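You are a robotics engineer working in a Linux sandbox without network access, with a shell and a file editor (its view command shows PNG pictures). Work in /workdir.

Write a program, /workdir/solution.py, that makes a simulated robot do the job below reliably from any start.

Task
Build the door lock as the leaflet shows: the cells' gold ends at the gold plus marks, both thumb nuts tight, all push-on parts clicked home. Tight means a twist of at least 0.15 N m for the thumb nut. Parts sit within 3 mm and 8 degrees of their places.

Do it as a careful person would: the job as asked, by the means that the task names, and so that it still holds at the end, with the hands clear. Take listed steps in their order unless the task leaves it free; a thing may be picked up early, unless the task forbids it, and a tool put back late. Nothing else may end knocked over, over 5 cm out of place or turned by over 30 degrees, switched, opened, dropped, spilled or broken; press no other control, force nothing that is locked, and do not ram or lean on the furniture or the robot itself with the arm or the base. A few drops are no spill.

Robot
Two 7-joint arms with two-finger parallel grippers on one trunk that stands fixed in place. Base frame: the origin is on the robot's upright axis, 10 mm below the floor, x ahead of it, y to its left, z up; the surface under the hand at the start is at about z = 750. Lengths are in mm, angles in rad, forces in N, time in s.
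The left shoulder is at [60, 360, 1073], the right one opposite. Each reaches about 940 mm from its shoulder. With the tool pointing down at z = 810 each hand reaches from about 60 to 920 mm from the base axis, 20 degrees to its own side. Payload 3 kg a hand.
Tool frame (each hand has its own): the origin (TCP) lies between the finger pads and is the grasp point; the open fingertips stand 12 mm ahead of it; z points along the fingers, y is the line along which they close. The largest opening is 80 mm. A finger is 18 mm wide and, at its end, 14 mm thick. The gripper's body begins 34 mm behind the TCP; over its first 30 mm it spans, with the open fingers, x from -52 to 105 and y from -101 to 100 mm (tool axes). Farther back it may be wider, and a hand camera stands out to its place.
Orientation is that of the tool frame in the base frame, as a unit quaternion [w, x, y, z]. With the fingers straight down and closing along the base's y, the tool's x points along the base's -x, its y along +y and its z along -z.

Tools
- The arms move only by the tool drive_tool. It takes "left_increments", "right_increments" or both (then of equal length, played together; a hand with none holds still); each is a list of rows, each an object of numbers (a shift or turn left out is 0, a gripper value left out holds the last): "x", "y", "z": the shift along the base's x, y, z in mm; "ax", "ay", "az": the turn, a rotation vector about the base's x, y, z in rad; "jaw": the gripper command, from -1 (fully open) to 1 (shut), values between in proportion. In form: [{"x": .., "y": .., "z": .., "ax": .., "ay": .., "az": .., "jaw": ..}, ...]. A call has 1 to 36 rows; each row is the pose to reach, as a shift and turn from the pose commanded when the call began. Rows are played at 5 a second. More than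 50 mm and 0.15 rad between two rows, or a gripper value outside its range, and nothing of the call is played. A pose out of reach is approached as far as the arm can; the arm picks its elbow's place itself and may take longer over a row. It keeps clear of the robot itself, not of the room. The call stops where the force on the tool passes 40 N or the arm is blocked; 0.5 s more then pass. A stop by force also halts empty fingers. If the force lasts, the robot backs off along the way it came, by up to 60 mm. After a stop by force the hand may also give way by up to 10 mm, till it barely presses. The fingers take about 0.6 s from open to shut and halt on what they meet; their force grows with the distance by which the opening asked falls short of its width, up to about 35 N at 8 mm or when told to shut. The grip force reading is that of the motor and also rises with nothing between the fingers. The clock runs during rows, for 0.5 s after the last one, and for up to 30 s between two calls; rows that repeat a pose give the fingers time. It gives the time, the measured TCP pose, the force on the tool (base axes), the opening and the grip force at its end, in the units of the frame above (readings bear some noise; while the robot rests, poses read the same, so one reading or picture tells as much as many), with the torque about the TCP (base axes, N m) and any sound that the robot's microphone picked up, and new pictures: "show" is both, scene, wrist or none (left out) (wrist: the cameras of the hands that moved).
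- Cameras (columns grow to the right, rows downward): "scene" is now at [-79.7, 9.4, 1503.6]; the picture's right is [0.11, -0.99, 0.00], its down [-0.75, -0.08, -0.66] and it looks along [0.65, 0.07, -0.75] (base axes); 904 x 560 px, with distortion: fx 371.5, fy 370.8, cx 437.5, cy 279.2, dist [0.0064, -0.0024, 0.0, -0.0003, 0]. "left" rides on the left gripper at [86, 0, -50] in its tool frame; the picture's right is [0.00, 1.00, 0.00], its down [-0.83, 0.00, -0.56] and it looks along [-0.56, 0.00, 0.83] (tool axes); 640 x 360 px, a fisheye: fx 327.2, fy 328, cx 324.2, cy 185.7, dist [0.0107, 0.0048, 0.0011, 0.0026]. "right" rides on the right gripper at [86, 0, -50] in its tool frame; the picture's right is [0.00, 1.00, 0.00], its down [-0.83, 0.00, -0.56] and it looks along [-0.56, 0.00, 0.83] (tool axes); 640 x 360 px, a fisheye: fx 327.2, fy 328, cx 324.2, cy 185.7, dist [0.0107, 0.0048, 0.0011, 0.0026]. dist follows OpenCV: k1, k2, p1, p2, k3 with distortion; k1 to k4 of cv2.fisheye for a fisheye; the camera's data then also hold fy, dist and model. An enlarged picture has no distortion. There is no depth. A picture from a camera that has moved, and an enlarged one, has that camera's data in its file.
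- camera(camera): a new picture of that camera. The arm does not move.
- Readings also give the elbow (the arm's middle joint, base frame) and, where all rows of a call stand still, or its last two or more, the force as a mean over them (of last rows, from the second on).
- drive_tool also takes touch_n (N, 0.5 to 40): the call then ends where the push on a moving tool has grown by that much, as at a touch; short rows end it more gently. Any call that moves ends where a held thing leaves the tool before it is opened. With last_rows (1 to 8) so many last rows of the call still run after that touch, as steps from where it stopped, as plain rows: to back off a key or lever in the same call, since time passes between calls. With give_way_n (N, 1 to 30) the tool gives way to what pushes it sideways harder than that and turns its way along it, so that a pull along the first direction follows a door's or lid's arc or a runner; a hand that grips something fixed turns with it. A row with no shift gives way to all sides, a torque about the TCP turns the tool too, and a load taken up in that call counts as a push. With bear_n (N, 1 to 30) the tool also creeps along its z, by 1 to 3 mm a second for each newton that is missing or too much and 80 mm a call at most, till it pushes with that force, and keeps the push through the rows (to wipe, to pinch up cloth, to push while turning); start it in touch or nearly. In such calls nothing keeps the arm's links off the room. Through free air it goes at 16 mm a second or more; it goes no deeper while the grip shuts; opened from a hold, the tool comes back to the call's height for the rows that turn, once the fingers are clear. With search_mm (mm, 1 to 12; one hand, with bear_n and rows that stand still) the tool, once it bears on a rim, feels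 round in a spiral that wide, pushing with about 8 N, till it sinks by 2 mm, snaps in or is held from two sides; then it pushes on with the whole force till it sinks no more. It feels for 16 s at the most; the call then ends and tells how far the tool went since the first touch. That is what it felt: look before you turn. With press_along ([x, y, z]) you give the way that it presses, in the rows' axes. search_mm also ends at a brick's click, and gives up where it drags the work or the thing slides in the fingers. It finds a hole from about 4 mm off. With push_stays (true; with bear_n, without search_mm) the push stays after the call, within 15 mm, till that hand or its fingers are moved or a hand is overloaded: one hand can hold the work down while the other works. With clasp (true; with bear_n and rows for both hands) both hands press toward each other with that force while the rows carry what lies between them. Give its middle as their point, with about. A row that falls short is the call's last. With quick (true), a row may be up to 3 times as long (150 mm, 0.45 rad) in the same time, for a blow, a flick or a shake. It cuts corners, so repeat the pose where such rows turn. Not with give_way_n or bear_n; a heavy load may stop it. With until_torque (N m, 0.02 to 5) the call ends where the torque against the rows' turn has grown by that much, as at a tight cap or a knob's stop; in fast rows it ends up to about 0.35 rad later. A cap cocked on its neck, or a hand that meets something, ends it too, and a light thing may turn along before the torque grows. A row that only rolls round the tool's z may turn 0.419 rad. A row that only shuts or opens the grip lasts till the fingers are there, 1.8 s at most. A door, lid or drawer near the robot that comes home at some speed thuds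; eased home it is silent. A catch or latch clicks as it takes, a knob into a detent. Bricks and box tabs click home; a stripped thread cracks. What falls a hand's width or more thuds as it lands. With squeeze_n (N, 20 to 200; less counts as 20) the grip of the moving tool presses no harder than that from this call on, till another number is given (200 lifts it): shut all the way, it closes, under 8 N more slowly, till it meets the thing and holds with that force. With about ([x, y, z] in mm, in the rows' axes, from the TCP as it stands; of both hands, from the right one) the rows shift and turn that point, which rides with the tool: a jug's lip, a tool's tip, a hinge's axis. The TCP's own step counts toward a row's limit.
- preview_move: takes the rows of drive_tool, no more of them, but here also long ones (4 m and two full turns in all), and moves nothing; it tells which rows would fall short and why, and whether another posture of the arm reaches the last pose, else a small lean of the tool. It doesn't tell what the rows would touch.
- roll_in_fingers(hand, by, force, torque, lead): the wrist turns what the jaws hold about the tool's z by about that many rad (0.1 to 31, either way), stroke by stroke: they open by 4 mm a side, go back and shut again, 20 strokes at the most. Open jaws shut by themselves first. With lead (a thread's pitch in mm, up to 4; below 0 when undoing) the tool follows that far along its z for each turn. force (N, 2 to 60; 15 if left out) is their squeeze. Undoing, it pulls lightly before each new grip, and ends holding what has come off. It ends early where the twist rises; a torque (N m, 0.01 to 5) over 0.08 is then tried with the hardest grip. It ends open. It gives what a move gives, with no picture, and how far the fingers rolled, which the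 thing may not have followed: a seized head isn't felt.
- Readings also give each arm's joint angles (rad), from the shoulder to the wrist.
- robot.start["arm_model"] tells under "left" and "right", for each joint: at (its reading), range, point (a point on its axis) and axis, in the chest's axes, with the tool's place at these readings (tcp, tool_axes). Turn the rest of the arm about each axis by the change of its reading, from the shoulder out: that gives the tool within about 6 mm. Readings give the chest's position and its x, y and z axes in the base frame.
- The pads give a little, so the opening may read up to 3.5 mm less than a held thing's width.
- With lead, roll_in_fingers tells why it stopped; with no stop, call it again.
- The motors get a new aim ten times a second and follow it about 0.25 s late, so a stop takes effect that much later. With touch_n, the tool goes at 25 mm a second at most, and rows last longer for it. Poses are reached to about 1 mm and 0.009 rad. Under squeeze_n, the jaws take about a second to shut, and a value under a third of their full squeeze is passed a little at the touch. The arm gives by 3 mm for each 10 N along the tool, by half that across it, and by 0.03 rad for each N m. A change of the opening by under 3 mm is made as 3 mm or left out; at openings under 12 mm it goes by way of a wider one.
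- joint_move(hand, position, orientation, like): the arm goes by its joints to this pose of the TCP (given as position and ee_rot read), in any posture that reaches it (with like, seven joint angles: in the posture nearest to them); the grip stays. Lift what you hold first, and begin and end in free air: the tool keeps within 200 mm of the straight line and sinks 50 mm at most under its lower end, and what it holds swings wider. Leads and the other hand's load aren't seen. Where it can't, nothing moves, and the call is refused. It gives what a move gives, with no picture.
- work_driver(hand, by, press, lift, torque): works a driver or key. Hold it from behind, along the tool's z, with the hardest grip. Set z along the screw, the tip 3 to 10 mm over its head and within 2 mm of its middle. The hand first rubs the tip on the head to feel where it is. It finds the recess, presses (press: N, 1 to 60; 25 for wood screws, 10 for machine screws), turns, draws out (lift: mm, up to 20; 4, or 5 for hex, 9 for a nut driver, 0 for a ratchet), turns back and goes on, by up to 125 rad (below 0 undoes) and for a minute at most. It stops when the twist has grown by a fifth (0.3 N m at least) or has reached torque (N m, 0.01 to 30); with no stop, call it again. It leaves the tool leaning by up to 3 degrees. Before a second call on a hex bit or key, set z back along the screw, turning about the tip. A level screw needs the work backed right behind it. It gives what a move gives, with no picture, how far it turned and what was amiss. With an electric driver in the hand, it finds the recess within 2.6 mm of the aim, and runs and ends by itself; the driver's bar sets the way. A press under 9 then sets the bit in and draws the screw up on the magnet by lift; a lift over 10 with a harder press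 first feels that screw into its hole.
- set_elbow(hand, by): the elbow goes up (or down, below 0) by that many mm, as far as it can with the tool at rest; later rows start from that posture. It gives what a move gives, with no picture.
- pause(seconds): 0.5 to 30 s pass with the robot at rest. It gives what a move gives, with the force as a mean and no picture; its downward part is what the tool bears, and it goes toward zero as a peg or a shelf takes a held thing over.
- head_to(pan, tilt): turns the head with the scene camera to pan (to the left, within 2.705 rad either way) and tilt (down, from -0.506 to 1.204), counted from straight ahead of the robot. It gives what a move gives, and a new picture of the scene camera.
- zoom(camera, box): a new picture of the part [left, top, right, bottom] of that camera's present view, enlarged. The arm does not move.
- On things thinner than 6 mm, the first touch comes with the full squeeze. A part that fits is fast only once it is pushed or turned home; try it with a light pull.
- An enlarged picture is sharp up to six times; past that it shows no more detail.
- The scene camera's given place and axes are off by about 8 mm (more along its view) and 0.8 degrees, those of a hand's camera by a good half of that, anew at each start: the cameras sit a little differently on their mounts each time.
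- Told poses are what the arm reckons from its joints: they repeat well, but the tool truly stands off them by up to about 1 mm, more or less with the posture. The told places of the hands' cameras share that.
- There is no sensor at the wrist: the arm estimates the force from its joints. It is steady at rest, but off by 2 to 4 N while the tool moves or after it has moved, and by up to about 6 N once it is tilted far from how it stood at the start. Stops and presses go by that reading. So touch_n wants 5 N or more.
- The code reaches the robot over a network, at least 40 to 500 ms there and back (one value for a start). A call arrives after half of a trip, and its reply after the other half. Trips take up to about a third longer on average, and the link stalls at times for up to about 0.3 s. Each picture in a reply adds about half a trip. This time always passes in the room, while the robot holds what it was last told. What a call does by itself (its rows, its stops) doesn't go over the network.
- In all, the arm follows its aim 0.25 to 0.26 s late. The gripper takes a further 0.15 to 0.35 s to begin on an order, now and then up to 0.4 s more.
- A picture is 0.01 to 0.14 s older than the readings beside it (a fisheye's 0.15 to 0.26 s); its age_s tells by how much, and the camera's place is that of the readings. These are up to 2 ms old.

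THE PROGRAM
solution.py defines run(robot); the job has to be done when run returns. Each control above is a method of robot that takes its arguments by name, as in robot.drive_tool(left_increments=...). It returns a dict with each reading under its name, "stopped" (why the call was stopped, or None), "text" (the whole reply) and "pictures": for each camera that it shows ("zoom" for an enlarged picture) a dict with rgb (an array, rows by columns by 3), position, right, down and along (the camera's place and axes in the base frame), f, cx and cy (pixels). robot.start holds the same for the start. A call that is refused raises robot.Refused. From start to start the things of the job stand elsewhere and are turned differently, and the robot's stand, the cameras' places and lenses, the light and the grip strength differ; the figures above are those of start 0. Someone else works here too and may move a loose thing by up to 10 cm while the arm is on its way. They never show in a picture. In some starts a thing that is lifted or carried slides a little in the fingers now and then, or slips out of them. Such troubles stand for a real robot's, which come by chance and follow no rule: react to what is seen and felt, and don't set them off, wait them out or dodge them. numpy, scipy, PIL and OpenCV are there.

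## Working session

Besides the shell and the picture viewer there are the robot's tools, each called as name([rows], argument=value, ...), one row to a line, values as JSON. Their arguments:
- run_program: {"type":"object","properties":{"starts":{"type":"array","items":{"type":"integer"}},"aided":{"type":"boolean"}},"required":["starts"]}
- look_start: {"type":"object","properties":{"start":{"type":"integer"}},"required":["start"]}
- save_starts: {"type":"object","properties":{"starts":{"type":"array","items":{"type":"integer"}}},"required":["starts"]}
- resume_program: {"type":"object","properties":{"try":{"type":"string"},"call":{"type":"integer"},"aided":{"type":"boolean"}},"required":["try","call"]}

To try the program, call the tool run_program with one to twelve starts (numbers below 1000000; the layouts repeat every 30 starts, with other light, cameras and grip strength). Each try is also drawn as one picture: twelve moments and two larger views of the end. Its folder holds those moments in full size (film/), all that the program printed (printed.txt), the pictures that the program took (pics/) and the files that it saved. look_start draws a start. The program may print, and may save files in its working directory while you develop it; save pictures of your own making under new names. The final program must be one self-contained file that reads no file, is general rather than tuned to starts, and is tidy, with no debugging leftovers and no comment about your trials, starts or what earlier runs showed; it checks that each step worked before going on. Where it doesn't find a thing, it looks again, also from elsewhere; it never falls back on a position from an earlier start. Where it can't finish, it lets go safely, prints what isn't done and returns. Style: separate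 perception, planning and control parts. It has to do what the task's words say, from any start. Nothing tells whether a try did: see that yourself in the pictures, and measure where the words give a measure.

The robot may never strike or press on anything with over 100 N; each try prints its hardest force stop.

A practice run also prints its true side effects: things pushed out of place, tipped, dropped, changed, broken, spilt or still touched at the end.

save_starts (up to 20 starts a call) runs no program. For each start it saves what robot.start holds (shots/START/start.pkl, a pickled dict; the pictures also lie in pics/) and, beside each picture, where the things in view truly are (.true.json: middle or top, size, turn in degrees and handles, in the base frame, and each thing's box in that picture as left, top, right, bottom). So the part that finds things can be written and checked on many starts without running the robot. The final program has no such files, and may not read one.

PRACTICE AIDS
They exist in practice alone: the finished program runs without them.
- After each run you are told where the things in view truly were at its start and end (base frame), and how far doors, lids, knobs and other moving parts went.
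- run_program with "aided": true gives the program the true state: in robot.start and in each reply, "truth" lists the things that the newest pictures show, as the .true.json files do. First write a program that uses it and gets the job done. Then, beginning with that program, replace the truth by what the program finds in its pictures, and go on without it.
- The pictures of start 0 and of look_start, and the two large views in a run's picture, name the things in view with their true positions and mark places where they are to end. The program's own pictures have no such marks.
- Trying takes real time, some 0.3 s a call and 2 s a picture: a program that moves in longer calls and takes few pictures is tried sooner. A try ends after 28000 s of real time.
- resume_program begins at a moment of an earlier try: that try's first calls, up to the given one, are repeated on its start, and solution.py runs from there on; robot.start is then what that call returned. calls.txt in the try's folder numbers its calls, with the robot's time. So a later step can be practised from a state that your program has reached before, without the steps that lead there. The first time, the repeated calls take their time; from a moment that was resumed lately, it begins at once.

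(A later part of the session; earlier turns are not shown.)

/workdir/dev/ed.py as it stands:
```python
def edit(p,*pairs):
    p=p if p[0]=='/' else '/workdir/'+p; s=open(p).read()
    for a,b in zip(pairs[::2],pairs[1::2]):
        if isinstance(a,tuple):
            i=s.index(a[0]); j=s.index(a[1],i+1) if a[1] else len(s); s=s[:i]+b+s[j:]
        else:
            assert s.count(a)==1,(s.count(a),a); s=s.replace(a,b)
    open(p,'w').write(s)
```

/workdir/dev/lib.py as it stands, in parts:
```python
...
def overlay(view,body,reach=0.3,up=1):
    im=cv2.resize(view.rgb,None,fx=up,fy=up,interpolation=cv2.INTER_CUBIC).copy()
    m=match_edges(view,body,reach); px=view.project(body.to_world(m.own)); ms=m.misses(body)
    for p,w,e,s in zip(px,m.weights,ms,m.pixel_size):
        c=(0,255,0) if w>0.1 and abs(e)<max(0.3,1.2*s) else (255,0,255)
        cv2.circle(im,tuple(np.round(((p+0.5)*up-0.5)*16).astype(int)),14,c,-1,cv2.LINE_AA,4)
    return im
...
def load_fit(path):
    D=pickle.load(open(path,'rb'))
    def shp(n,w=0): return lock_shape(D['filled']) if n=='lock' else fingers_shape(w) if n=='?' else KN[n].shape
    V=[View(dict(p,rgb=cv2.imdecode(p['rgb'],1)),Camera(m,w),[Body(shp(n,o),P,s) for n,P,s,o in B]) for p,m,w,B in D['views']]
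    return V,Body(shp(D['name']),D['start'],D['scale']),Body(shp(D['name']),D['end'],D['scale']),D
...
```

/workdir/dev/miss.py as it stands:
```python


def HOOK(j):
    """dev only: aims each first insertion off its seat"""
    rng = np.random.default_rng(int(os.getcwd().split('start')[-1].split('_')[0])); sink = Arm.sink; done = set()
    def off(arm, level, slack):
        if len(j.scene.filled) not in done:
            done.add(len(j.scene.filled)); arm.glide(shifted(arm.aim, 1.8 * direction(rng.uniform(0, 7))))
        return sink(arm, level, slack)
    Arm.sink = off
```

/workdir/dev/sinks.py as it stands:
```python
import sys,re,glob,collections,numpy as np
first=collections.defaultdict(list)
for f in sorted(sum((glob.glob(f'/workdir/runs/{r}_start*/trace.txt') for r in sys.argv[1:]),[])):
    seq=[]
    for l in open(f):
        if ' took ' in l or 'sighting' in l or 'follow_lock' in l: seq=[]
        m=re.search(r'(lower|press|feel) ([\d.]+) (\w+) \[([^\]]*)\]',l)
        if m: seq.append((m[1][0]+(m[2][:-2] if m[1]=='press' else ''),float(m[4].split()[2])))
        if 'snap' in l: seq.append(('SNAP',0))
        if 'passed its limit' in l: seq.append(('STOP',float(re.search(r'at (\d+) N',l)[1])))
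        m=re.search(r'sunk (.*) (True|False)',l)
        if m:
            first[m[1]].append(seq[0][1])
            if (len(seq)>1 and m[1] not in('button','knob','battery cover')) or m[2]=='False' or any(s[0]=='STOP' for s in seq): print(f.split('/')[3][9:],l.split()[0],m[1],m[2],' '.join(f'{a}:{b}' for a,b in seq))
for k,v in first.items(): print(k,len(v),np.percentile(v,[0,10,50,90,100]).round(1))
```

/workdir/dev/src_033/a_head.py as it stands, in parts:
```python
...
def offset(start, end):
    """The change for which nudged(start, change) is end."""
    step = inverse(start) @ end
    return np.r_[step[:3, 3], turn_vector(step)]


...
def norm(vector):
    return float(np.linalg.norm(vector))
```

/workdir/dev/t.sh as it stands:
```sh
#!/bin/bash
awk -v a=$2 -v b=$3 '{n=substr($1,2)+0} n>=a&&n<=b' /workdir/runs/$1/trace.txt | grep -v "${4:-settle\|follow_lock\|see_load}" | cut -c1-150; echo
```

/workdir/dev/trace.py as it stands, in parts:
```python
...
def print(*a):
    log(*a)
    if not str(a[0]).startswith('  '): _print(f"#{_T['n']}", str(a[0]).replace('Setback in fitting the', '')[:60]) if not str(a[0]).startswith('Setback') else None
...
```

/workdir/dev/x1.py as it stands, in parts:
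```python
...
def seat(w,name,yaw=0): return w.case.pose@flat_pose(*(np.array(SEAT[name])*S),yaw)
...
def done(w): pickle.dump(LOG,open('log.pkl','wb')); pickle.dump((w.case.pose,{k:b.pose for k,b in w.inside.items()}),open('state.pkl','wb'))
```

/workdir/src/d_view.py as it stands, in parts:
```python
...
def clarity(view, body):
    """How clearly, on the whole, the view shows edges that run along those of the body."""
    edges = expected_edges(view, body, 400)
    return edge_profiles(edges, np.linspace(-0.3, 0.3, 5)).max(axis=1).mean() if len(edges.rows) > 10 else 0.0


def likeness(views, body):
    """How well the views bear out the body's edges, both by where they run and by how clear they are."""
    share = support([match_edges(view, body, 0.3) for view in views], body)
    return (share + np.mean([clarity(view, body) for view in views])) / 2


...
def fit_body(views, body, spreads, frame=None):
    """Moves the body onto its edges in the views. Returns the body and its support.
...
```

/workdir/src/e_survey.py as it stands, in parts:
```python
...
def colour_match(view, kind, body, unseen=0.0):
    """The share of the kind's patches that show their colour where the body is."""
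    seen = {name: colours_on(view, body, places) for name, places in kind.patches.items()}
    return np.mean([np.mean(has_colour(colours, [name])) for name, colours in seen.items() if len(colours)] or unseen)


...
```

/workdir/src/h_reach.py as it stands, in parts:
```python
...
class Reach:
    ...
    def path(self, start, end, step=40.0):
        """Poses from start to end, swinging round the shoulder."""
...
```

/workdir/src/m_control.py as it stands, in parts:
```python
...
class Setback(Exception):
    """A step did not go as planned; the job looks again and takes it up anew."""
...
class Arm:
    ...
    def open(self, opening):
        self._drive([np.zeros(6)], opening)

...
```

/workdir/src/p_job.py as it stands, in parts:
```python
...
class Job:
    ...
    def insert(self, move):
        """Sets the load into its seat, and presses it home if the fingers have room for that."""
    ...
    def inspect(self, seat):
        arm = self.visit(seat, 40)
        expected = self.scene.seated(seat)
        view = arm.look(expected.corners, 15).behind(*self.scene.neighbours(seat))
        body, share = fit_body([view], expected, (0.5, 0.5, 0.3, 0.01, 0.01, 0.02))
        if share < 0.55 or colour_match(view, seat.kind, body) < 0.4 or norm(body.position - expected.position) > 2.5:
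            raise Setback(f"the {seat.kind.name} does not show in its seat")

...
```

```bash
cd /workdir && for s in 12 13; do grep -B1 -A1 -E " feel " runs/035_start$s/trace.txt | grep -v "^--" | cut -c1-210 | head -8; done; python3 dev/sinks.py 035 | grep "#"; grep -E "Setback|DROP|hunt|twist False|passed its limit" runs/035_start*/trace.txt | cut -c14-200
```

```text
#44 108s    ! drive_tool stopped in row 3 (left hand): it sank and bears again, or is held from two sides; the commanded pose is now the measured one
#44 113s        feel 0 None [-1.  -0.4  0.6] [ 0.7 -0.4  2.9] ['the left tool went since the first touch: [-1.3, -2.1, -6.8]']
#45 115s        lower 3.6 True [-0.9 -0.9  0.6] [-0.6  0.9  1.2]
#66 158s    ! drive_tool stopped in row 3 (right hand): it sank and bears again, or is held from two sides; the commanded pose is now the measured one
#66 162s        feel 0 None [-0.1  0.3  0.2] [ 0.1 -1.2  3.1] ['the right tool went since the first touch: [-2.3, -1.3, -12.9]']
#67 164s        lower 3.2 True [0.  0.3 0.2] [ 1.  -0.2  2.5]
#142 342s    ! drive_tool stopped in row 3 (right hand): it sank and bears again, or is held from two sides; the commanded pose is now the measured one
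#142 345s        feel 0 None [-0.2 -0.2 -0.2] [ 0.9 -0.8  3.2] ['the right tool went since the first touch: [-0.7, -1.2, -12.2]']
#44 95s    ! drive_tool stopped in row 3 (left hand): it sank and bears again, or is held from two sides; the commanded pose is now the measured one
#44 98s        feel 0 None [-0.4  0.6  0.4] [-0.8  1.3  0.7] ['the left tool went since the first touch: [-2.2, 0.7, -5.9]']
#45 100s        lower 3.4 True [-0.4  0.6  0.4] [-1.2  1.3  1.1]
#65 134s    ! drive_tool stopped in row 3 (right hand): it sank and bears again, or is held from two sides; the commanded pose is now the measured one
#65 139s        feel 0 None [-0.3 -0.  -0. ] [ 0.2 -0.6  1.1] ['the right tool went since the first touch: [-2.4, 0.1, -12.3]']
#66 141s        lower 3.0 True [-0.3 -0.  -0. ] [-0.6 -0.9  1.1]
#135 290s        lower 17.7 True [ 0.5 -0.7  5. ] [-1.4  0.3 -0.7]
#136 307s        feel 0 None [-4.   1.3  0.1] [-0.9  5.   6.8] ['the left tool went since the first touch: [-4.3, 1.9, -0.1]']
12 #45 circuit board True l:7.5 f:0.6 l:0.6
12 #67 deadbolt True l:13.2 f:0.2 l:0.2
12 #143 white gear True l:12.3 f:-0.2 l:-0.2
12 #243 sensor True l:4.2 f:2.0 l:2.1
12 #272 motor True l:5.2 f:2.2 l:2.1
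12 #301 gear cover True l:13.0 f:0.1 l:0.1
12 #320 thumb nut True l:9.3 f:3.7 l:3.7
12 #421 thumb nut True l:8.3 f:3.5 l:3.5
12 #597 buzzer True l:3.2 SNAP:0 f:0.1 l:0.1
13 #45 circuit board True l:6.5 f:0.4 l:0.4
13 #66 deadbolt True l:12.2 f:-0.0 l:-0.0
13 #137 yellow gear True l:5.0 f:0.1 l:0.1
13 #188 black gear True l:10.6 f:-0.1 l:-0.1
13 #242 sensor True l:5.2 f:1.9 l:1.9
13 #272 motor True l:8.3 f:3.2 l:3.2
13 #303 gear cover True l:12.2 f:-0.8 l:-0.9
13 #326 thumb nut True l:8.9 f:3.7 l:3.7
13 #426 thumb nut True l:9.1 f:4.0 l:4.0
13 #576 relay True l:5.8 f:1.4 l:1.4
t12/trace.txt:#636 1248s Setback in fitting the cell: the cell does not show in its seat
t13/trace.txt:#81 163s    DROP yellow gear [627.4, 67.7, 774.2]
t13/trace.txt:#81 167s Setback in fitting the yellow gear: the left arm was stopped: stopped in row 14 (left hand): the held thing left the tool; the commanded pose is now the measured on
t13/trace.txt:#100 203s   hunt yellow gear [624. 111.] 12s at [619. 111.   7.] tilt 1.88 sup 0.66 col 0.95
t13/trace.txt:#121 256s   hunt yellow gear [539. 340.] 12s at [541. 340.   9.] tilt 0.01 sup 0.71 col 0.98
t13/trace.txt:#629 1120s    DROP cell [624.6, -46.7, 772.6]
t13/trace.txt:#629 1125s Setback in fitting the cell: the right arm was stopped: stopped in row 18 (right hand): the held thing left the tool; the commanded pose is now the measured one
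t13/trace.txt:#648 1166s   hunt cell [644. -86.] 12s at [643. -85.   5.] tilt 0.01 sup 0.79 col 0.99
t13/trace.txt:#782 1369s    ! drive_tool stopped in row 1 (right hand): the force on the tool passed its limit at 43 N (the readings are from after the stop); the commanded pose is now th
```

```bash
cd /workdir && dev/t.sh 035_start12 615 665 "settle\|see_load"; dev/t.sh 035_start13 765 790 "settle\|see_load"; python3 - <<'E'
import re,glob,numpy as np
R=[]
for f in glob.glob('/workdir/runs/035_start*/trace.txt'):
    o=None
    for l in open(f):
        if m:=re.search(r'over \[(.*)\]',l): o=[float(x) for x in m[1].split()]
        if m:=re.search(r'sunk (.*) (True|False) \[(.*)\]',l): 
            if m[1] in('cell','button','knob','battery cover'): print(m[1],o,m[3])
E
```

```text
#615 1219s        over [-1.7 -0.2 13.5]
#616 1222s        lower 16.5 True [-1.2  0.6  4.5] [0.1 0.2 1.5]
#616 1222s      sunk cell True [-1.2  0.6  4.5]
#619 1226s      follow_lock lock [-0.1 -0.1  0.1] [ 3  1 -1] sup 0.69
#619 1226s      follow_lock lock [-0.1 -0.1  0.1] [ 3  1 -1] sup 0.69
#622 1235s        lower 17.0 True [0.2 0.4 4. ] [ 0.6 -1.   2.8]
#632 1245s        press 33.0 None [-0.9 -1.4 -0.3] [ 0.5 -0.3  2.6]
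#635 1248s      follow_lock lock [-0.3  0.   0. ] [2 1 1] sup 0.68
#635 1248s      follow_lock lock [0.2 0.2 0. ] [2 1 1] sup 0.68
#636 1248s      inspect cell [-0.2 -0.9 -0.3] [  3   1 -13] sup 0.5
#636 1248s Setback in fitting the cell: the cell does not show in its seat
#647 1259s   survey 4 of 4 lock 1.44 [('cell', 1.29)]
#647 1259s == 14 cell real 1421
#650 1287s      follow_lock lock [-0.7 -0.5  0. ] [-1  0 -2] sup 0.63
#650 1287s      follow_lock lock [ 0.1 -0.2  0.1] [ 0  0 -2] sup 0.64
#653 1297s        lower 17.0 True [-0.1 -0.1  0.2] [-1.  -1.1  0.5]
#662 1306s        press 33.0 None [-0.3  0.4  0.1] [-0.8 -0.8  2. ]
#665 1309s      follow_lock lock [ 0.1 -0.2 -0.1] [-1  0  2] sup 0.64
#665 1309s      follow_lock lock [ 0.1 -0.2 -0.1] [-1  0  2] sup 0.64

#767 1347s      follow_lock lock [-0.  -0.1 -0.5] [1 3 0] sup 0.55
#767 1347s      follow_lock lock [-0.  -0.1 -0.5] [1 3 0] sup 0.55
#769 1352s        over [ 1.4  1.1 13.4]
#770 1355s        lower 16.4 True [1.9 1.5 7.8] [ 0.2 -0.4  2.2]
#770 1355s      sunk cell True [1.9 1.5 7.8]
#773 1357s      follow_lock lock [ 0.2  0.3 -0.1] [0 3 1] sup 0.51
#773 1357s      follow_lock lock [-0.3  1.6 -0.3] [ 1  4 20] sup 0.52
#776 1365s        lower 17.0 True [-0.2  0.5  7.1] [-1.4 -2.   1.5]
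#782 1369s    ! drive_tool stopped in row 1 (right hand): the force on the tool passed its limit at 43 N (the readings are from after the stop); the c
#783 1371s        press 33.0 None [-1.3 -0.9  0.5] [ 0.4 -1.4  3. ]
#786 1373s      follow_lock lock [-0.1  0.  -0.3] [1 2 0] sup 0.53
#786 1373s      follow_lock lock [-0.1  0.  -0.3] [1 2 0] sup 0.53
#787 1373s      inspect cell [-0.   0.4  0.1] [-1 -3  1] sup 0.89
#787 1373s == 18 battery cover real 1599
#787 1373s   move battery cover right [ 866. -138.  737.] -> [700. -20. 737.] lean 0.44 cost 4.6 weak 0.0 w 34 tilt 0.0 0.0
#789 1380s      spot battery cover [-1.9 -0.5 -1.2] -7 sup 0.93 col 1.0
Traceback (most recent call last):
  File "<stdin>", line 6, in <module>
ValueError: could not convert string to float: '0.1]'
```

```bash
cd /workdir && grep -h "inspect cell" runs/035_start12/trace.txt; OMP_NUM_THREADS=1 python3 - <<'E'
import sys; sys.path.insert(0,'/workdir/dev')
from lib import *
ims=[]
for f in ['035_start12/fits/0636_inspect','035_start12/fits/0666_inspect']:
    V,a,b,D=load_fit(f'/workdir/runs/{f}.pkl'); ims.append(overlay(V[0],b)); print(likeness(V,b),clarity(V[0],b))
    for sp in [(.5,.5,.3,.01,.01,.02),(.8,.8,.5,.01,.01,.02)]:
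        c,s=fit_body(V,a,sp); print(offset(a.pose,c.pose),s)
cv2.imwrite('/tmp/a.png',np.hstack(ims)[...,::-1])
E
```

```text
#636 1248s      inspect cell [-0.2 -0.9 -0.3] [  3   1 -13] sup 0.5
#666 1309s      inspect cell [-0.2  0.1 -0. ] [0 0 6] sup 0.84
#704 1376s      inspect cell [-0.5 -0.3  0.1] [ 1 -3  4] sup 0.92
#739 1431s      inspect cell [-0.1 -0.1 -0.1] [ 0 -3  3] sup 0.93
#774 1486s      inspect cell [-1.4  0.1  0. ] [ 0 -6 -2] sup 0.93
0.6324820113487732 0.6239384
[-0.186 -0.867 -0.296  0.002  0.001 -0.015] 0.5213675213675214
[-0.202 -1.26  -0.432  0.001 -0.002  0.006] 0.8461538461538461
0.8160875561725662 0.7767534
[-0.145  0.127 -0.032 -0.    -0.     0.006] 0.8554216867469879
[-0.174  0.144 -0.017 -0.     0.     0.006] 0.8433734939759037
```

View /tmp/a.png

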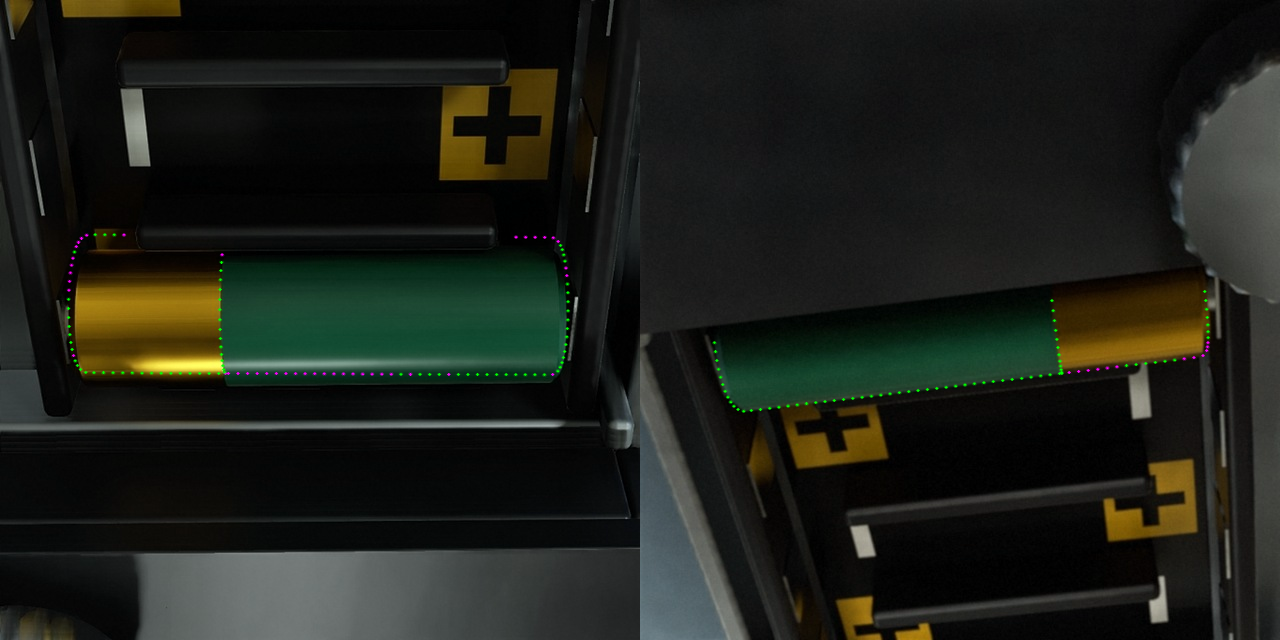

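```bash
cd /workdir && python3 - <<'E'
import sys; sys.path.insert(0,'/workdir/dev')
from ed import edit
edit('src/p_job.py',('''        body, share = fit_body([view], expected, (0.5''','''            raise Setback(f"the {seat.kind.name} does not show in its'''),
'''        fits = [fit_body([view], expected, (play, play, play / 2, 0.01, 0.01, 0.02)) for play in (0.5, 0.9)]
        body, share = max(fits, key=lambda fit: fit[1])
        recognised = seat in self.snapped or colour_match(view, seat.kind, body) > 0.4
        if share < 0.55 or not recognised or norm(body.position - expected.position) > 2.5:
''')
E
dev/mk.sh trace; rm -rf dev/src_036; cp -r src dev/src_036
```

```text
(no output)
```

run_program(starts=[134,135,136,137,138,151,152,156,157,158,160,161])

```text
start 134: the program ran to its end; ended at 1261 s after 715 calls; force stops 0; side effects: none; picture: runs/036_start134/film.png
truly, at the start (base frame, mm): door lock case middle [716.0, -5.0, 762.0], turned -80.0 degrees; steel deadbolt middle [537.0, 143.0, 752.0], turned 176.0 degrees; black spindle gear middle [688.0, 280.0, 761.0], turned 113.0 degrees; white drive gear middle [871.0, 54.0, 752.0], turned 121.0 degrees; yellow worm gear middle [683.0, 177.0, 752.0], turned 72.0 degrees; green circuit board middle [894.0, 169.0, 749.0], turned -101.0 degrees; gear cover middle [940.0, 346.0, 755.0], turned 161.0 degrees; penlight cell middle [596.0, -164.0, 753.0], turned -94.0 degrees; penlight cell middle [594.0, -196.0, 753.0], turned -94.0 degrees; penlight cell middle [592.0, -227.0, 753.0], turned -94.0 degrees; penlight cell middle [590.0, -258.0, 753.0], turned -94.0 degrees; small motor middle [825.0, 434.0, 750.0], turned -101.0 degrees; red heat sensor middle [721.0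, 174.0, 749.0], turned 163.0 degrees; thumb nut middle [541.0, -99.0, 749.0], turned 148.0 degrees; thumb nut middle [506.0, -260.0, 749.0], turned -14.0 degrees; bronze knob middle [771.0, -232.0, 751.0], turned 54.0 degrees
truly, at the end (base frame, mm): door lock case middle [632.0, 3.0, 762.0], turned -80.0 degrees; steel deadbolt middle [654.0, 85.0, 757.0], turned -80.0 degrees; black spindle gear middle [621.0, 58.0, 766.0], turned 104.0 degrees; white drive gear middle [627.0, 23.0, 757.0], turned 100.0 degrees; yellow worm gear middle [612.0, 3.0, 757.0], turned 44.0 degrees; green circuit board middle [665.0, 20.0, 758.0], turned -80.0 degrees; gear cover middle [626.0, 43.0, 770.0], turned -80.0 degrees; penlight cell middle [624.0, -70.0, 754.0], turned -80.0 degrees; penlight cell middle [626.0, -87.0, 754.0], turned 100.0 degrees; penlight cell middle [621.0, -52.0, 754.0], turned 100.0 degrees; penlight cell middle [618.0, -36.0, 754.0], turned -80.0 degrees; small motor middle [590.0, 15.0, 755.0], turned -81.0 degrees; red heat sensor middle [581.0, 57.0, 756.0], turned -37.0 degrees; thumb nut middle [576.0, 82.0, 778.0], turned 168.0 degrees; thumb nut middle [641.0, -2.0, 778.0], turned 3.0 degrees; bronze knob middle [621.0, 58.0, 781.0], turned 79.0 degrees
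#715 The door lock is built.

start 135: the program ran to its end; ended at 1362 s after 778 calls; force stops 0; side effects: none; picture: runs/036_start135/film.png
truly, at the start (base frame, mm): door lock case middle [671.0, 113.0, 756.0], turned -71.0 degrees; steel deadbolt middle [840.0, 137.0, 745.0], turned 66.0 degrees; black spindle gear middle [451.0, 178.0, 754.0], turned 41.0 degrees; white drive gear middle [653.0, 345.0, 745.0], turned 68.0 degrees; yellow worm gear middle [709.0, 490.0, 745.0], turned 21.0 degrees; green circuit board middle [613.0, 485.0, 742.0], turned 50.0 degrees; gear cover middle [782.0, 369.0, 748.0], turned 7.0 degrees; penlight cell middle [718.0, -46.0, 747.0], turned -95.0 degrees; penlight cell middle [715.0, -77.0, 747.0], turned -95.0 degrees; penlight cell middle [712.0, -109.0, 747.0], turned -95.0 degrees; penlight cell middle [709.0, -140.0, 747.0], turned -95.0 degrees; small motor middle [551.0, 376.0, 743.0], turned 119.0 degrees; red heat sensor middle [673.0, 541.0, 742.0], turned -47.0 degrees; thumb nut middle [618.0, -34.0, 742.0], turned 10.0 degrees; thumb nut middle [559.0, -42.0, 742.0], turned 46.0 degrees; bronze knob middle [528.0, -113.0, 744.0], turned 29.0 degrees
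truly, at the end (base frame, mm): door lock case middle [552.0, 84.0, 756.0], turned 19.0 degrees; steel deadbolt middle [465.0, 92.0, 750.0], turned 19.0 degrees; black spindle gear middle [498.0, 63.0, 759.0], turned 47.0 degrees; white drive gear middle [532.0, 75.0, 750.0], turned 52.0 degrees; yellow worm gear middle [555.0, 63.0, 750.0], turned -59.0 degrees; green circuit board middle [529.0, 113.0, 751.0], turned 19.0 degrees; gear cover middle [512.0, 70.0, 763.0], turned 19.0 degrees; penlight cell middle [593.0, 75.0, 748.0], turned 19.0 degrees; penlight cell middle [644.0, 92.0, 748.0], turned -161.0 degrees; penlight cell middle [610.0, 81.0, 748.0], turned -161.0 degrees; penlight cell middle [626.0, 87.0, 748.0], turned 20.0 degrees; small motor middle [546.0, 39.0, 749.0], turned 19.0 degrees; red heat sensor middle [505.0, 23.0, 750.0], turned -60.0 degrees; thumb nut middle [481.0, 14.0, 772.0], turned 59.0 degrees; thumb nut middle [555.0, 93.0, 772.0], turned 118.0 degrees; bronze knob middle [498.0, 63.0, 775.0], turned 47.0 degrees
#778 The door lock is built.

start 136: the program ran to its end; ended at 1136 s after 691 calls; force stops 1, the hardest at 40 N; side effects: none; picture: runs/036_start136/film.png
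truly, at the start (base frame, mm): door lock case middle [672.0, 28.0, 756.0], turned -92.0 degrees; steel deadbolt middle [551.0, 28.0, 745.0], turned 39.0 degrees; black spindle gear middle [812.0, 143.0, 754.0], turned 153.0 degrees; white drive gear middle [844.0, 311.0, 745.0], turned 9.0 degrees; yellow worm gear middle [512.0, 246.0, 745.0], turned -40.0 degrees; green circuit board middle [803.0, 243.0, 742.0], turned -9.0 degrees; gear cover middle [623.0, 278.0, 748.0], turned -84.0 degrees; penlight cell middle [666.0, -150.0, 747.0], turned -95.0 degrees; penlight cell middle [663.0, -183.0, 747.0], turned -95.0 degrees; penlight cell middle [660.0, -216.0, 747.0], turned -95.0 degrees; penlight cell middle [657.0, -249.0, 747.0], turned -95.0 degrees; small motor middle [733.0, 441.0, 743.0], turned -131.0 degrees; red heat sensor middle [613.0, 185.0, 742.0], turned -29.0 degrees; thumb nut middle [567.0, -250.0, 742.0], turned -47.0 degrees; thumb nut middle [474.0, -203.0, 742.0], turned -41.0 degrees; bronze knob middle [555.0, -458.0, 744.0], turned -19.0 degrees
truly, at the end (base frame, mm): door lock case middle [404.0, 17.0, 756.0], turned -93.0 degrees; steel deadbolt middle [444.0, 94.0, 750.0], turned -93.0 degrees; black spindle gear middle [405.0, 75.0, 759.0], turned 138.0 degrees; white drive gear middle [403.0, 38.0, 750.0], turned -61.0 degrees; yellow worm gear middle [384.0, 21.0, 750.0], turned -81.0 degrees; green circuit board middle [440.0, 27.0, 751.0], turned -93.0 degrees; gear cover middle [407.0, 59.0, 763.0], turned -93.0 degrees; penlight cell middle [381.0, -18.0, 747.0], turned -93.0 degrees; penlight cell middle [380.0, -36.0, 748.0], turned 87.0 degrees; penlight cell middle [378.0, -71.0, 748.0], turned 87.0 degrees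; penlight cell middle [380.0, -54.0, 748.0], turned -93.0 degrees; small motor middle [365.0, 38.0, 749.0], turned -93.0 degrees; red heat sensor middle [365.0, 82.0, 749.0], turned -18.0 degrees; thumb nut middle [366.0, 108.0, 772.0], turned 175.0 degrees; thumb nut middle [412.0, 10.0, 772.0], turned 166.0 degrees; bronze knob middle [405.0, 75.0, 775.0], turned 70.0 degrees
#691 The door lock is built.

start 137: the program ran to its end; ended at 1339 s after 772 calls; force stops 0; side effects: none; picture: runs/036_start137/film.png
truly, at the start (base frame, mm): door lock case middle [594.0, -42.0, 757.0], turned -173.0 degrees; steel deadbolt middle [808.0, -12.0, 747.0], turned 129.0 degrees; black spindle gear middle [837.0, 102.0, 756.0], turned -165.0 degrees; white drive gear middle [635.0, 65.0, 747.0], turned 41.0 degrees; yellow worm gear middle [807.0, 347.0, 747.0], turned 2.0 degrees; green circuit board middle [659.0, 274.0, 744.0], turned -38.0 degrees; gear cover middle [841.0, 240.0, 750.0], turned -65.0 degrees; penlight cell middle [765.0, -206.0, 749.0], turned -80.0 degrees; penlight cell middle [771.0, -238.0, 749.0], turned -80.0 degrees; penlight cell middle [776.0, -270.0, 749.0], turned -80.0 degrees; penlight cell middle [782.0, -302.0, 749.0], turned -80.0 degrees; small motor middle [455.0, 205.0, 746.0], turned 169.0 degrees; red heat sensor middle [729.0, 190.0, 744.0], turned -47.0 degrees; thumb nut middle [696.0, -290.0, 744.0], turned 155.0 degrees; thumb nut middle [626.0, -313.0, 744.0], turned 81.0 degrees; bronze knob middle [666.0, -199.0, 746.0], turned -55.0 degrees
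truly, at the end (base frame, mm): door lock case middle [596.0, -45.0, 757.0], turned -175.0 degrees; steel deadbolt middle [676.0, -74.0, 752.0], turned -175.0 degrees; black spindle gear middle [651.0, -39.0, 761.0], turned -136.0 degrees; white drive gear middle [617.0, -42.0, 752.0], turned -18.0 degrees; yellow worm gear middle [598.0, -26.0, 752.0], turned -74.0 degrees; green circuit board middle [611.0, -78.0, 753.0], turned -175.0 degrees; gear cover middle [637.0, -42.0, 765.0], turned -175.0 degrees; penlight cell middle [560.0, -27.0, 750.0], turned -176.0 degrees; penlight cell middle [526.0, -30.0, 750.0], turned -175.0 degrees; penlight cell middle [508.0, -30.0, 750.0], turned 5.0 degrees; penlight cell middle [543.0, -28.0, 750.0], turned 5.0 degrees; small motor middle [612.0, -5.0, 751.0], turned -175.0 degrees; red heat sensor middle [654.0, 0.0, 752.0], turned -59.0 degrees; thumb nut middle [591.0, -53.0, 773.0], turned 174.0 degrees; thumb nut middle [679.0, 3.0, 773.0], turned 96.0 degrees; bronze knob middle [651.0, -39.0, 776.0], turned -36.0 degrees
#772 The door lock is built.

start 138: the program ran to its end; ended at 1358 s after 743 calls; force stops 0; side effects: none; picture: runs/036_start138/film.png
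truly, at the start (base frame, mm): door lock case middle [658.0, 34.0, 762.0], turned 95.0 degrees; steel deadbolt middle [586.0, -110.0, 752.0], turned 27.0 degrees; black spindle gear middle [677.0, 339.0, 760.0], turned 54.0 degrees; white drive gear middle [673.0, 271.0, 752.0], turned -126.0 degrees; yellow worm gear middle [695.0, 183.0, 752.0], turned 42.0 degrees; green circuit board middle [631.0, 188.0, 749.0], turned -6.0 degrees; gear cover middle [846.0, 116.0, 755.0], turned 20.0 degrees; penlight cell middle [710.0, -133.0, 753.0], turned -82.0 degrees; penlight cell middle [714.0, -166.0, 753.0], turned -82.0 degrees; penlight cell middle [718.0, -199.0, 753.0], turned -82.0 degrees; penlight cell middle [723.0, -232.0, 753.0], turned -82.0 degrees; small motor middle [548.0, 187.0, 750.0], turned 104.0 degrees; red heat sensor middle [561.0, 292.0, 748.0], turned -64.0 degrees; thumb nut middle [509.0, -159.0, 748.0], turned -34.0 degrees; thumb nut middle [529.0, -229.0, 748.0], turned -42.0 degrees; bronze knob middle [555.0, -410.0, 751.0], turned -79.0 degrees
truly, at the end (base frame, mm): door lock case middle [655.0, 34.0, 762.0], turned 93.0 degrees; steel deadbolt middle [625.0, -43.0, 757.0], turned 93.0 degrees; black spindle gear middle [660.0, -20.0, 765.0], turned 31.0 degrees; white drive gear middle [658.0, 14.0, 756.0], turned -152.0 degrees; yellow worm gear middle [674.0, 31.0, 756.0], turned 14.0 degrees; green circuit board middle [622.0, 21.0, 757.0], turned 93.0 degrees; gear cover middle [656.0, -5.0, 769.0], turned 93.0 degrees; penlight cell middle [675.0, 70.0, 754.0], turned 93.0 degrees; penlight cell middle [672.0, 120.0, 754.0], turned -87.0 degrees; penlight cell middle [674.0, 87.0, 754.0], turned -87.0 degrees; penlight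 cell middle [673.0, 104.0, 754.0], turned 93.0 degrees; small motor middle [694.0, 17.0, 755.0], turned 93.0 degrees; red heat sensor middle [697.0, -24.0, 756.0], turned -58.0 degrees; thumb nut middle [699.0, -49.0, 777.0], turned 119.0 degrees; thumb nut middle [647.0, 40.0, 777.0], turned 126.0 degrees; bronze knob middle [660.0, -20.0, 780.0], turned -50.0 degrees
#743 The door lock is built.

start 151: the program ran to its end; ended at 1456 s after 813 calls; force stops 0; side effects: none; picture: runs/036_start151/film.png
truly, at the start (base frame, mm): door lock case middle [714.0, -107.0, 755.0], turned -4.0 degrees; steel deadbolt middle [578.0, 33.0, 745.0], turned -177.0 degrees; black spindle gear middle [453.0, -82.0, 754.0], turned -76.0 degrees; white drive gear middle [792.0, 28.0, 745.0], turned 83.0 degrees; yellow worm gear middle [689.0, 357.0, 745.0], turned -34.0 degrees; green circuit board middle [736.0, 282.0, 742.0], turned -145.0 degrees; gear cover middle [850.0, 166.0, 748.0], turned 13.0 degrees; penlight cell middle [641.0, -210.0, 747.0], turned -91.0 degrees; penlight cell middle [641.0, -244.0, 747.0], turned -91.0 degrees; penlight cell middle [640.0, -278.0, 747.0], turned -91.0 degrees; penlight cell middle [640.0, -312.0, 747.0], turned -91.0 degrees; small motor middle [648.0, 130.0, 743.0], turned 139.0 degrees; red heat sensor middle [835.0, 280.0, 742.0], turned 62.0 degrees; thumb nut middle [499.0, -308.0, 742.0], turned 139.0 degrees; thumb nut middle [582.0, -433.0, 742.0], turned 121.0 degrees; bronze knob middle [583.0, -584.0, 744.0], turned -97.0 degrees
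truly, at the end (base frame, mm): door lock case middle [500.0, 196.0, 755.0], turned -34.0 degrees; steel deadbolt middle [456.0, 267.0, 750.0], turned -34.0 degrees; black spindle gear middle [453.0, 226.0, 759.0], turned -40.0 degrees; white drive gear middle [482.0, 206.0, 750.0], turned 145.0 degrees; yellow worm gear middle [486.0, 181.0, 750.0], turned -23.0 degrees; green circuit board middle [510.0, 231.0, 751.0], turned -34.0 degrees; gear cover middle [467.0, 219.0, 762.0], turned -35.0 degrees; penlight cell middle [517.0, 159.0, 748.0], turned -34.0 degrees; penlight cell middle [531.0, 150.0, 748.0], turned 146.0 degrees; penlight cell middle [545.0, 140.0, 748.0], turned -34.0 degrees; penlight cell middle [559.0, 130.0, 748.0], turned -34.0 degrees; small motor middle [462.0, 175.0, 748.0], turned -34.0 degrees; red heat sensor middle [426.0, 198.0, 749.0], turned -19.0 degrees; thumb nut middle [405.0, 211.0, 771.0], turned 179.0 degrees; thumb nut middle [509.0, 199.0, 771.0], turned 175.0 degrees; bronze knob middle [453.0, 226.0, 774.0], turned -33.0 degrees
#813 The door lock is built.

start 152: the program ran to its end; ended at 1774 s after 880 calls; force stops 0; side effects: none; picture: runs/036_start152/film.png
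truly, at the start (base frame, mm): door lock case middle [731.0, 100.0, 762.0], turned -84.0 degrees; steel deadbolt middle [570.0, 324.0, 752.0], turned 121.0 degrees; black spindle gear middle [861.0, 55.0, 761.0], turned 128.0 degrees; white drive gear middle [560.0, 165.0, 752.0], turned -130.0 degrees; yellow worm gear middle [828.0, 456.0, 752.0], turned 89.0 degrees; green circuit board middle [749.0, 541.0, 748.0], turned 16.0 degrees; gear cover middle [732.0, 363.0, 755.0], turned -106.0 degrees; penlight cell middle [644.0, -72.0, 753.0], turned -66.0 degrees; penlight cell middle [656.0, -101.0, 753.0], turned -66.0 degrees; penlight cell middle [669.0, -129.0, 753.0], turned -66.0 degrees; penlight cell middle [681.0, -158.0, 753.0], turned -66.0 degrees; small motor middle [530.0, 559.0, 750.0], turned 108.0 degrees; red heat sensor middle [561.0, 258.0, 748.0], turned 32.0 degrees; thumb nut middle [499.0, -63.0, 748.0], turned 137.0 degrees; thumb nut middle [560.0, -259.0, 748.0], turned 159.0 degrees; bronze knob middle [610.0, 55.0, 750.0], turned -79.0 degrees
truly, at the end (base frame, mm): door lock case middle [443.0, 99.0, 762.0], turned -84.0 degrees; steel deadbolt middle [471.0, 183.0, 757.0], turned -85.0 degrees; black spindle gear middle [435.0, 158.0, 766.0], turned 124.0 degrees; white drive gear middle [438.0, 121.0, 757.0], turned -117.0 degrees; yellow worm gear middle [422.0, 100.0, 757.0], turned 40.0 degrees; green circuit board middle [478.0, 114.0, 758.0], turned -84.0 degrees; gear cover middle [438.0, 142.0, 770.0], turned -84.0 degrees; penlight cell middle [429.0, 6.0, 754.0], turned 96.0 degrees; penlight cell middle [428.0, 24.0, 754.0], turned -84.0 degrees; penlight cell middle [426.0, 42.0, 754.0], turned 96.0 degrees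; penlight cell middle [425.0, 60.0, 754.0], turned -85.0 degrees; small motor middle [399.0, 115.0, 755.0], turned -85.0 degrees; red heat sensor middle [393.0, 159.0, 756.0], turned 161.0 degrees; thumb nut middle [451.0, 93.0, 779.0], turned 91.0 degrees; thumb nut middle [390.0, 186.0, 779.0], turned 141.0 degrees; bronze knob middle [435.0, 158.0, 782.0], turned -55.0 degrees
#880 The door lock is built.

start 156: the program ran to its end; ended at 1178 s after 698 calls; force stops 0; side effects: none; picture: runs/036_start156/film.png
truly, at the start (base frame, mm): door lock case middle [781.0, 172.0, 756.0], turned 163.0 degrees; steel deadbolt middle [800.0, 519.0, 746.0], turned 40.0 degrees; black spindle gear middle [590.0, -46.0, 755.0], turned -96.0 degrees; white drive gear middle [506.0, 133.0, 745.0], turned -170.0 degrees; yellow worm gear middle [608.0, 432.0, 745.0], turned 147.0 degrees; green circuit board middle [664.0, 617.0, 742.0], turned -116.0 degrees; gear cover middle [792.0, 379.0, 749.0], turned -58.0 degrees; penlight cell middle [753.0, -54.0, 746.0], turned -81.0 degrees; penlight cell middle [758.0, -86.0, 746.0], turned -81.0 degrees; penlight cell middle [763.0, -119.0, 746.0], turned -81.0 degrees; penlight cell middle [768.0, -152.0, 746.0], turned -81.0 degrees; small motor middle [629.0, 363.0, 743.0], turned 1.0 degrees; red heat sensor middle [500.0, 242.0, 742.0], turned -97.0 degrees; thumb nut middle [799.0, 13.0, 742.0], turned 120.0 degrees; thumb nut middle [685.0, -53.0, 742.0], turned 158.0 degrees; bronze knob middle [568.0, 122.0, 744.0], turned -112.0 degrees
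truly, at the end (base frame, mm): door lock case middle [460.0, -82.0, 756.0], turned 103.0 degrees; steel deadbolt middle [442.0, -173.0, 751.0], turned 103.0 degrees; black spindle gear middle [475.0, -141.0, 760.0], turned -117.0 degrees; white drive gear middle [467.0, -104.0, 751.0], turned -142.0 degrees; yellow worm gear middle [482.0, -81.0, 751.0], turned 114.0 degrees; green circuit board middle [426.0, -102.0, 751.0], turned 103.0 degrees; gear cover middle [469.0, -125.0, 764.0], turned 103.0 degrees; penlight cell middle [474.0, -39.0, 748.0], turned 103.0 degrees; penlight cell middle [470.0, -20.0, 748.0], turned -77.0 degrees; penlight cell middle [466.0, -2.0, 748.0], turned 103.0 degrees; penlight cell middle [462.0, 17.0, 748.0], turned -77.0 degrees; small motor middle [506.0, -93.0, 749.0], turned 103.0 degrees; red heat sensor middle [518.0, -137.0, 750.0], turned -25.0 degrees; thumb nut middle [525.0, -164.0, 773.0], turned -43.0 degrees; thumb nut middle [450.0, -77.0, 773.0], turned 5.0 degrees; bronze knob middle [475.0, -141.0, 777.0], turned -144.0 degrees
#698 The door lock is built.

start 157: the program ran to its end; ended at 1614 s after 916 calls; force stops 0; side effects: none; picture: runs/036_start157/film.png
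truly, at the start (base frame, mm): door lock case middle [735.0, 182.0, 756.0], turned 6.0 degrees; steel deadbolt middle [511.0, 246.0, 745.0], turned -22.0 degrees; black spindle gear middle [828.0, 455.0, 755.0], turned 138.0 degrees; white drive gear middle [790.0, 293.0, 745.0], turned -119.0 degrees; yellow worm gear middle [569.0, 133.0, 745.0], turned -54.0 degrees; green circuit board middle [629.0, 559.0, 742.0], turned -98.0 degrees; gear cover middle [685.0, 422.0, 748.0], turned 70.0 degrees; penlight cell middle [750.0, 23.0, 747.0], turned -104.0 degrees; penlight cell middle [743.0, -7.0, 747.0], turned -104.0 degrees; penlight cell middle [735.0, -37.0, 747.0], turned -104.0 degrees; penlight cell middle [727.0, -67.0, 747.0], turned -104.0 degrees; small motor middle [467.0, 582.0, 743.0], turned 155.0 degrees; red heat sensor middle [416.0, 260.0, 742.0], turned 55.0 degrees; thumb nut middle [465.0, 25.0, 742.0], turned 102.0 degrees; thumb nut middle [463.0, -71.0, 742.0], turned -25.0 degrees; bronze knob middle [519.0, 46.0, 744.0], turned 176.0 degrees
truly, at the end (base frame, mm): door lock case middle [537.0, -119.0, 756.0], turned 48.0 degrees; steel deadbolt middle [453.0, -157.0, 751.0], turned 48.0 degrees; black spindle gear middle [498.0, -167.0, 760.0], turned 87.0 degrees; white drive gear middle [524.0, -138.0, 750.0], turned 114.0 degrees; yellow worm gear middle [551.0, -137.0, 750.0], turned -53.0 degrees; green circuit board middle [500.0, -103.0, 751.0], turned 48.0 degrees; gear cover middle [507.0, -153.0, 764.0], turned 48.0 degrees; penlight cell middle [618.0, -65.0, 748.0], turned -132.0 degrees; penlight cell middle [579.0, -106.0, 748.0], turned 49.0 degrees; penlight cell middle [605.0, -79.0, 748.0], turned 48.0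 degrees; penlight cell middle [593.0, -93.0, 748.0], turned -132.0 degrees; small motor middle [555.0, -163.0, 749.0], turned 48.0 degrees; red heat sensor middle [525.0, -199.0, 750.0], turned -27.0 degrees; thumb nut middle [507.0, -220.0, 773.0], turned 58.0 degrees; thumb nut middle [535.0, -109.0, 773.0], turned -54.0 degrees; bronze knob middle [498.0, -167.0, 777.0], turned 164.0 degrees
#916 The door lock is built.

start 158: the program ran to its end; ended at 1561 s after 761 calls; force stops 0; side effects: none; picture: runs/036_start158/film.png
truly, at the start (base frame, mm): door lock case middle [688.0, 147.0, 754.0], turned -4.0 degrees; steel deadbolt middle [527.0, 243.0, 743.0], turned 101.0 degrees; black spindle gear middle [688.0, 454.0, 753.0], turned -63.0 degrees; white drive gear middle [851.0, 193.0, 743.0], turned 93.0 degrees; yellow worm gear middle [905.0, 361.0, 743.0], turned -97.0 degrees; green circuit board middle [589.0, 484.0, 740.0], turned 97.0 degrees; gear cover middle [717.0, 319.0, 746.0], turned -96.0 degrees; penlight cell middle [606.0, -98.0, 744.0], turned -82.0 degrees; penlight cell middle [610.0, -129.0, 744.0], turned -82.0 degrees; penlight cell middle [614.0, -159.0, 744.0], turned -82.0 degrees; penlight cell middle [619.0, -190.0, 744.0], turned -82.0 degrees; small motor middle [525.0, 141.0, 741.0], turned -2.0 degrees; red heat sensor middle [864.0, 340.0, 739.0], turned -80.0 degrees; thumb nut middle [497.0, 22.0, 739.0], turned 152.0 degrees; thumb nut middle [495.0, -158.0, 739.0], turned 22.0 degrees; bronze knob middle [720.0, -8.0, 742.0], turned 35.0 degrees
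truly, at the end (base frame, mm): door lock case middle [418.0, -58.0, 754.0], turned -5.0 degrees; steel deadbolt middle [335.0, -12.0, 749.0], turned -5.0 degrees; black spindle gear middle [356.0, -55.0, 758.0], turned -123.0 degrees; white drive gear middle [395.0, -58.0, 748.0], turned 93.0 degrees; yellow worm gear middle [412.0, -79.0, 748.0], turned 164.0 degrees; green circuit board middle [408.0, -18.0, 749.0], turned -5.0 degrees; gear cover middle [373.0, -54.0, 762.0], turned -5.0 degrees; penlight cell middle [455.0, -84.0, 746.0], turned -5.0 degrees; penlight cell middle [513.0, -89.0, 746.0], turned 175.0 degrees; penlight cell middle [494.0, -87.0, 746.0], turned -5.0 degrees; penlight cell middle [475.0, -86.0, 746.0], turned 175.0 degrees; small motor middle [393.0, -99.0, 747.0], turned -5.0 degrees; red heat sensor middle [346.0, -97.0, 748.0], turned -91.0 degrees; thumb nut middle [425.0, -50.0, 772.0], turned 147.0 degrees; thumb nut middle [318.0, -96.0, 772.0], turned 36.0 degrees; bronze knob middle [356.0, -55.0, 775.0], turned 14.0 degrees
#761 The door lock is built.

start 160: the program ran to its end; ended at 1357 s after 810 calls; force stops 1, the hardest at 50 N; side effects: none; picture: runs/036_start160/film.png
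truly, at the start (base frame, mm): door lock case middle [845.0, 68.0, 768.0], turned 117.0 degrees; steel deadbolt middle [536.0, 325.0, 757.0], turned 121.0 degrees; black spindle gear middle [686.0, 205.0, 766.0], turned -66.0 degrees; white drive gear middle [538.0, 150.0, 757.0], turned -168.0 degrees; yellow worm gear middle [734.0, 560.0, 757.0], turned 159.0 degrees; green circuit board middle [662.0, 342.0, 754.0], turned -129.0 degrees; gear cover middle [932.0, 422.0, 760.0], turned 140.0 degrees; penlight cell middle [758.0, -104.0, 759.0], turned -96.0 degrees; penlight cell middle [755.0, -135.0, 759.0], turned -96.0 degrees; penlight cell middle [752.0, -166.0, 759.0], turned -96.0 degrees; penlight cell middle [748.0, -197.0, 759.0], turned -96.0 degrees; small motor middle [783.0, 242.0, 756.0], turned 134.0 degrees; red heat sensor middle [626.0, 186.0, 754.0], turned -85.0 degrees; thumb nut middle [566.0, -20.0, 754.0], turned 72.0 degrees; thumb nut middle [584.0, -261.0, 754.0], turned -15.0 degrees; bronze knob middle [686.0, 26.0, 756.0], turned 136.0 degrees
truly, at the end (base frame, mm): door lock case middle [419.0, 103.0, 768.0], turned 87.0 degrees; steel deadbolt middle [380.0, 26.0, 762.0], turned 87.0 degrees; black spindle gear middle [418.0, 45.0, 771.0], turned -87.0 degrees; white drive gear middle [420.0, 81.0, 762.0], turned -158.0 degrees; yellow worm gear middle [439.0, 98.0, 762.0], turned 121.0 degrees; green circuit board middle [384.0, 93.0, 763.0], turned 87.0 degrees; gear cover middle [417.0, 60.0, 775.0], turned 87.0 degrees; penlight cell middle [443.0, 137.0, 760.0], turned 87.0 degrees; penlight cell middle [445.0, 173.0, 760.0], turned 87.0 degrees; penlight cell middle [445.0, 154.0, 760.0], turned -93.0 degrees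; penlight cell middle [447.0, 189.0, 760.0], turned -93.0 degrees; small motor middle [458.0, 81.0, 761.0], turned 87.0 degrees; red heat sensor middle [457.0, 38.0, 762.0], turned -49.0 degrees; thumb nut middle [412.0, 109.0, 783.0], turned 83.0 degrees; thumb nut middle [456.0, 12.0, 783.0], turned 13.0 degrees; bronze knob middle [418.0, 45.0, 787.0], turned 148.0 degrees
#810 The door lock is built.

start 161: the program ran to its end; ended at 1188 s after 719 calls; force stops 0; side effects: none; picture: runs/036_start161/film.png
truly, at the start (base frame, mm): door lock case middle [510.0, 67.0, 758.0], turned 26.0 degrees; steel deadbolt middle [524.0, 521.0, 747.0], turned 129.0 degrees; black spindle gear middle [413.0, 244.0, 756.0], turned 112.0 degrees; white drive gear middle [536.0, 380.0, 746.0], turned 116.0 degrees; yellow worm gear middle [718.0, 232.0, 746.0], turned -86.0 degrees; green circuit board middle [725.0, 109.0, 743.0], turned 119.0 degrees; gear cover middle [781.0, 409.0, 750.0], turned -29.0 degrees; penlight cell middle [591.0, -88.0, 748.0], turned -75.0 degrees; penlight cell middle [600.0, -121.0, 748.0], turned -75.0 degrees; penlight cell middle [609.0, -153.0, 748.0], turned -75.0 degrees; penlight cell middle [617.0, -185.0, 748.0], turned -75.0 degrees; small motor middle [534.0, 199.0, 744.0], turned 177.0 degrees; red heat sensor middle [629.0, 319.0, 743.0], turned -64.0 degrees; thumb nut middle [482.0, -68.0, 743.0], turned 8.0 degrees; thumb nut middle [398.0, -114.0, 743.0], turned -29.0 degrees; bronze knob middle [729.0, -142.0, 745.0], turned -164.0 degrees
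truly, at the end (base frame, mm): door lock case middle [510.0, 64.0, 758.0], turned 27.0 degrees; steel deadbolt middle [416.0, 59.0, 752.0], turned 27.0 degrees; black spindle gear middle [456.0, 34.0, 761.0], turned 77.0 degrees; white drive gear middle [490.0, 51.0, 752.0], turned -39.0 degrees; yellow worm gear middle [517.0, 42.0, 752.0], turned -142.0 degrees; green circuit board middle [481.0, 93.0, 753.0], turned 26.0 degrees; gear cover middle [471.0, 44.0, 766.0], turned 27.0 degrees; penlight cell middle [556.0, 60.0, 749.0], turned 27.0 degrees; penlight cell middle [608.0, 86.0, 749.0], turned -153.0 degrees; penlight cell middle [573.0, 69.0, 749.0], turned -153.0 degrees; penlight cell middle [590.0, 79.0, 749.0], turned 27.0 degrees; small motor middle [511.0, 15.0, 750.0], turned 27.0 degrees; red heat sensor middle [470.0, -7.0, 751.0], turned -64.0 degrees; thumb nut middle [445.0, -21.0, 775.0], turned 47.0 degrees; thumb nut middle [512.0, 74.0, 775.0], turned 20.0 degrees; bronze knob middle [456.0, 34.0, 778.0], turned -138.0 degrees
#719 The door lock is built.
```

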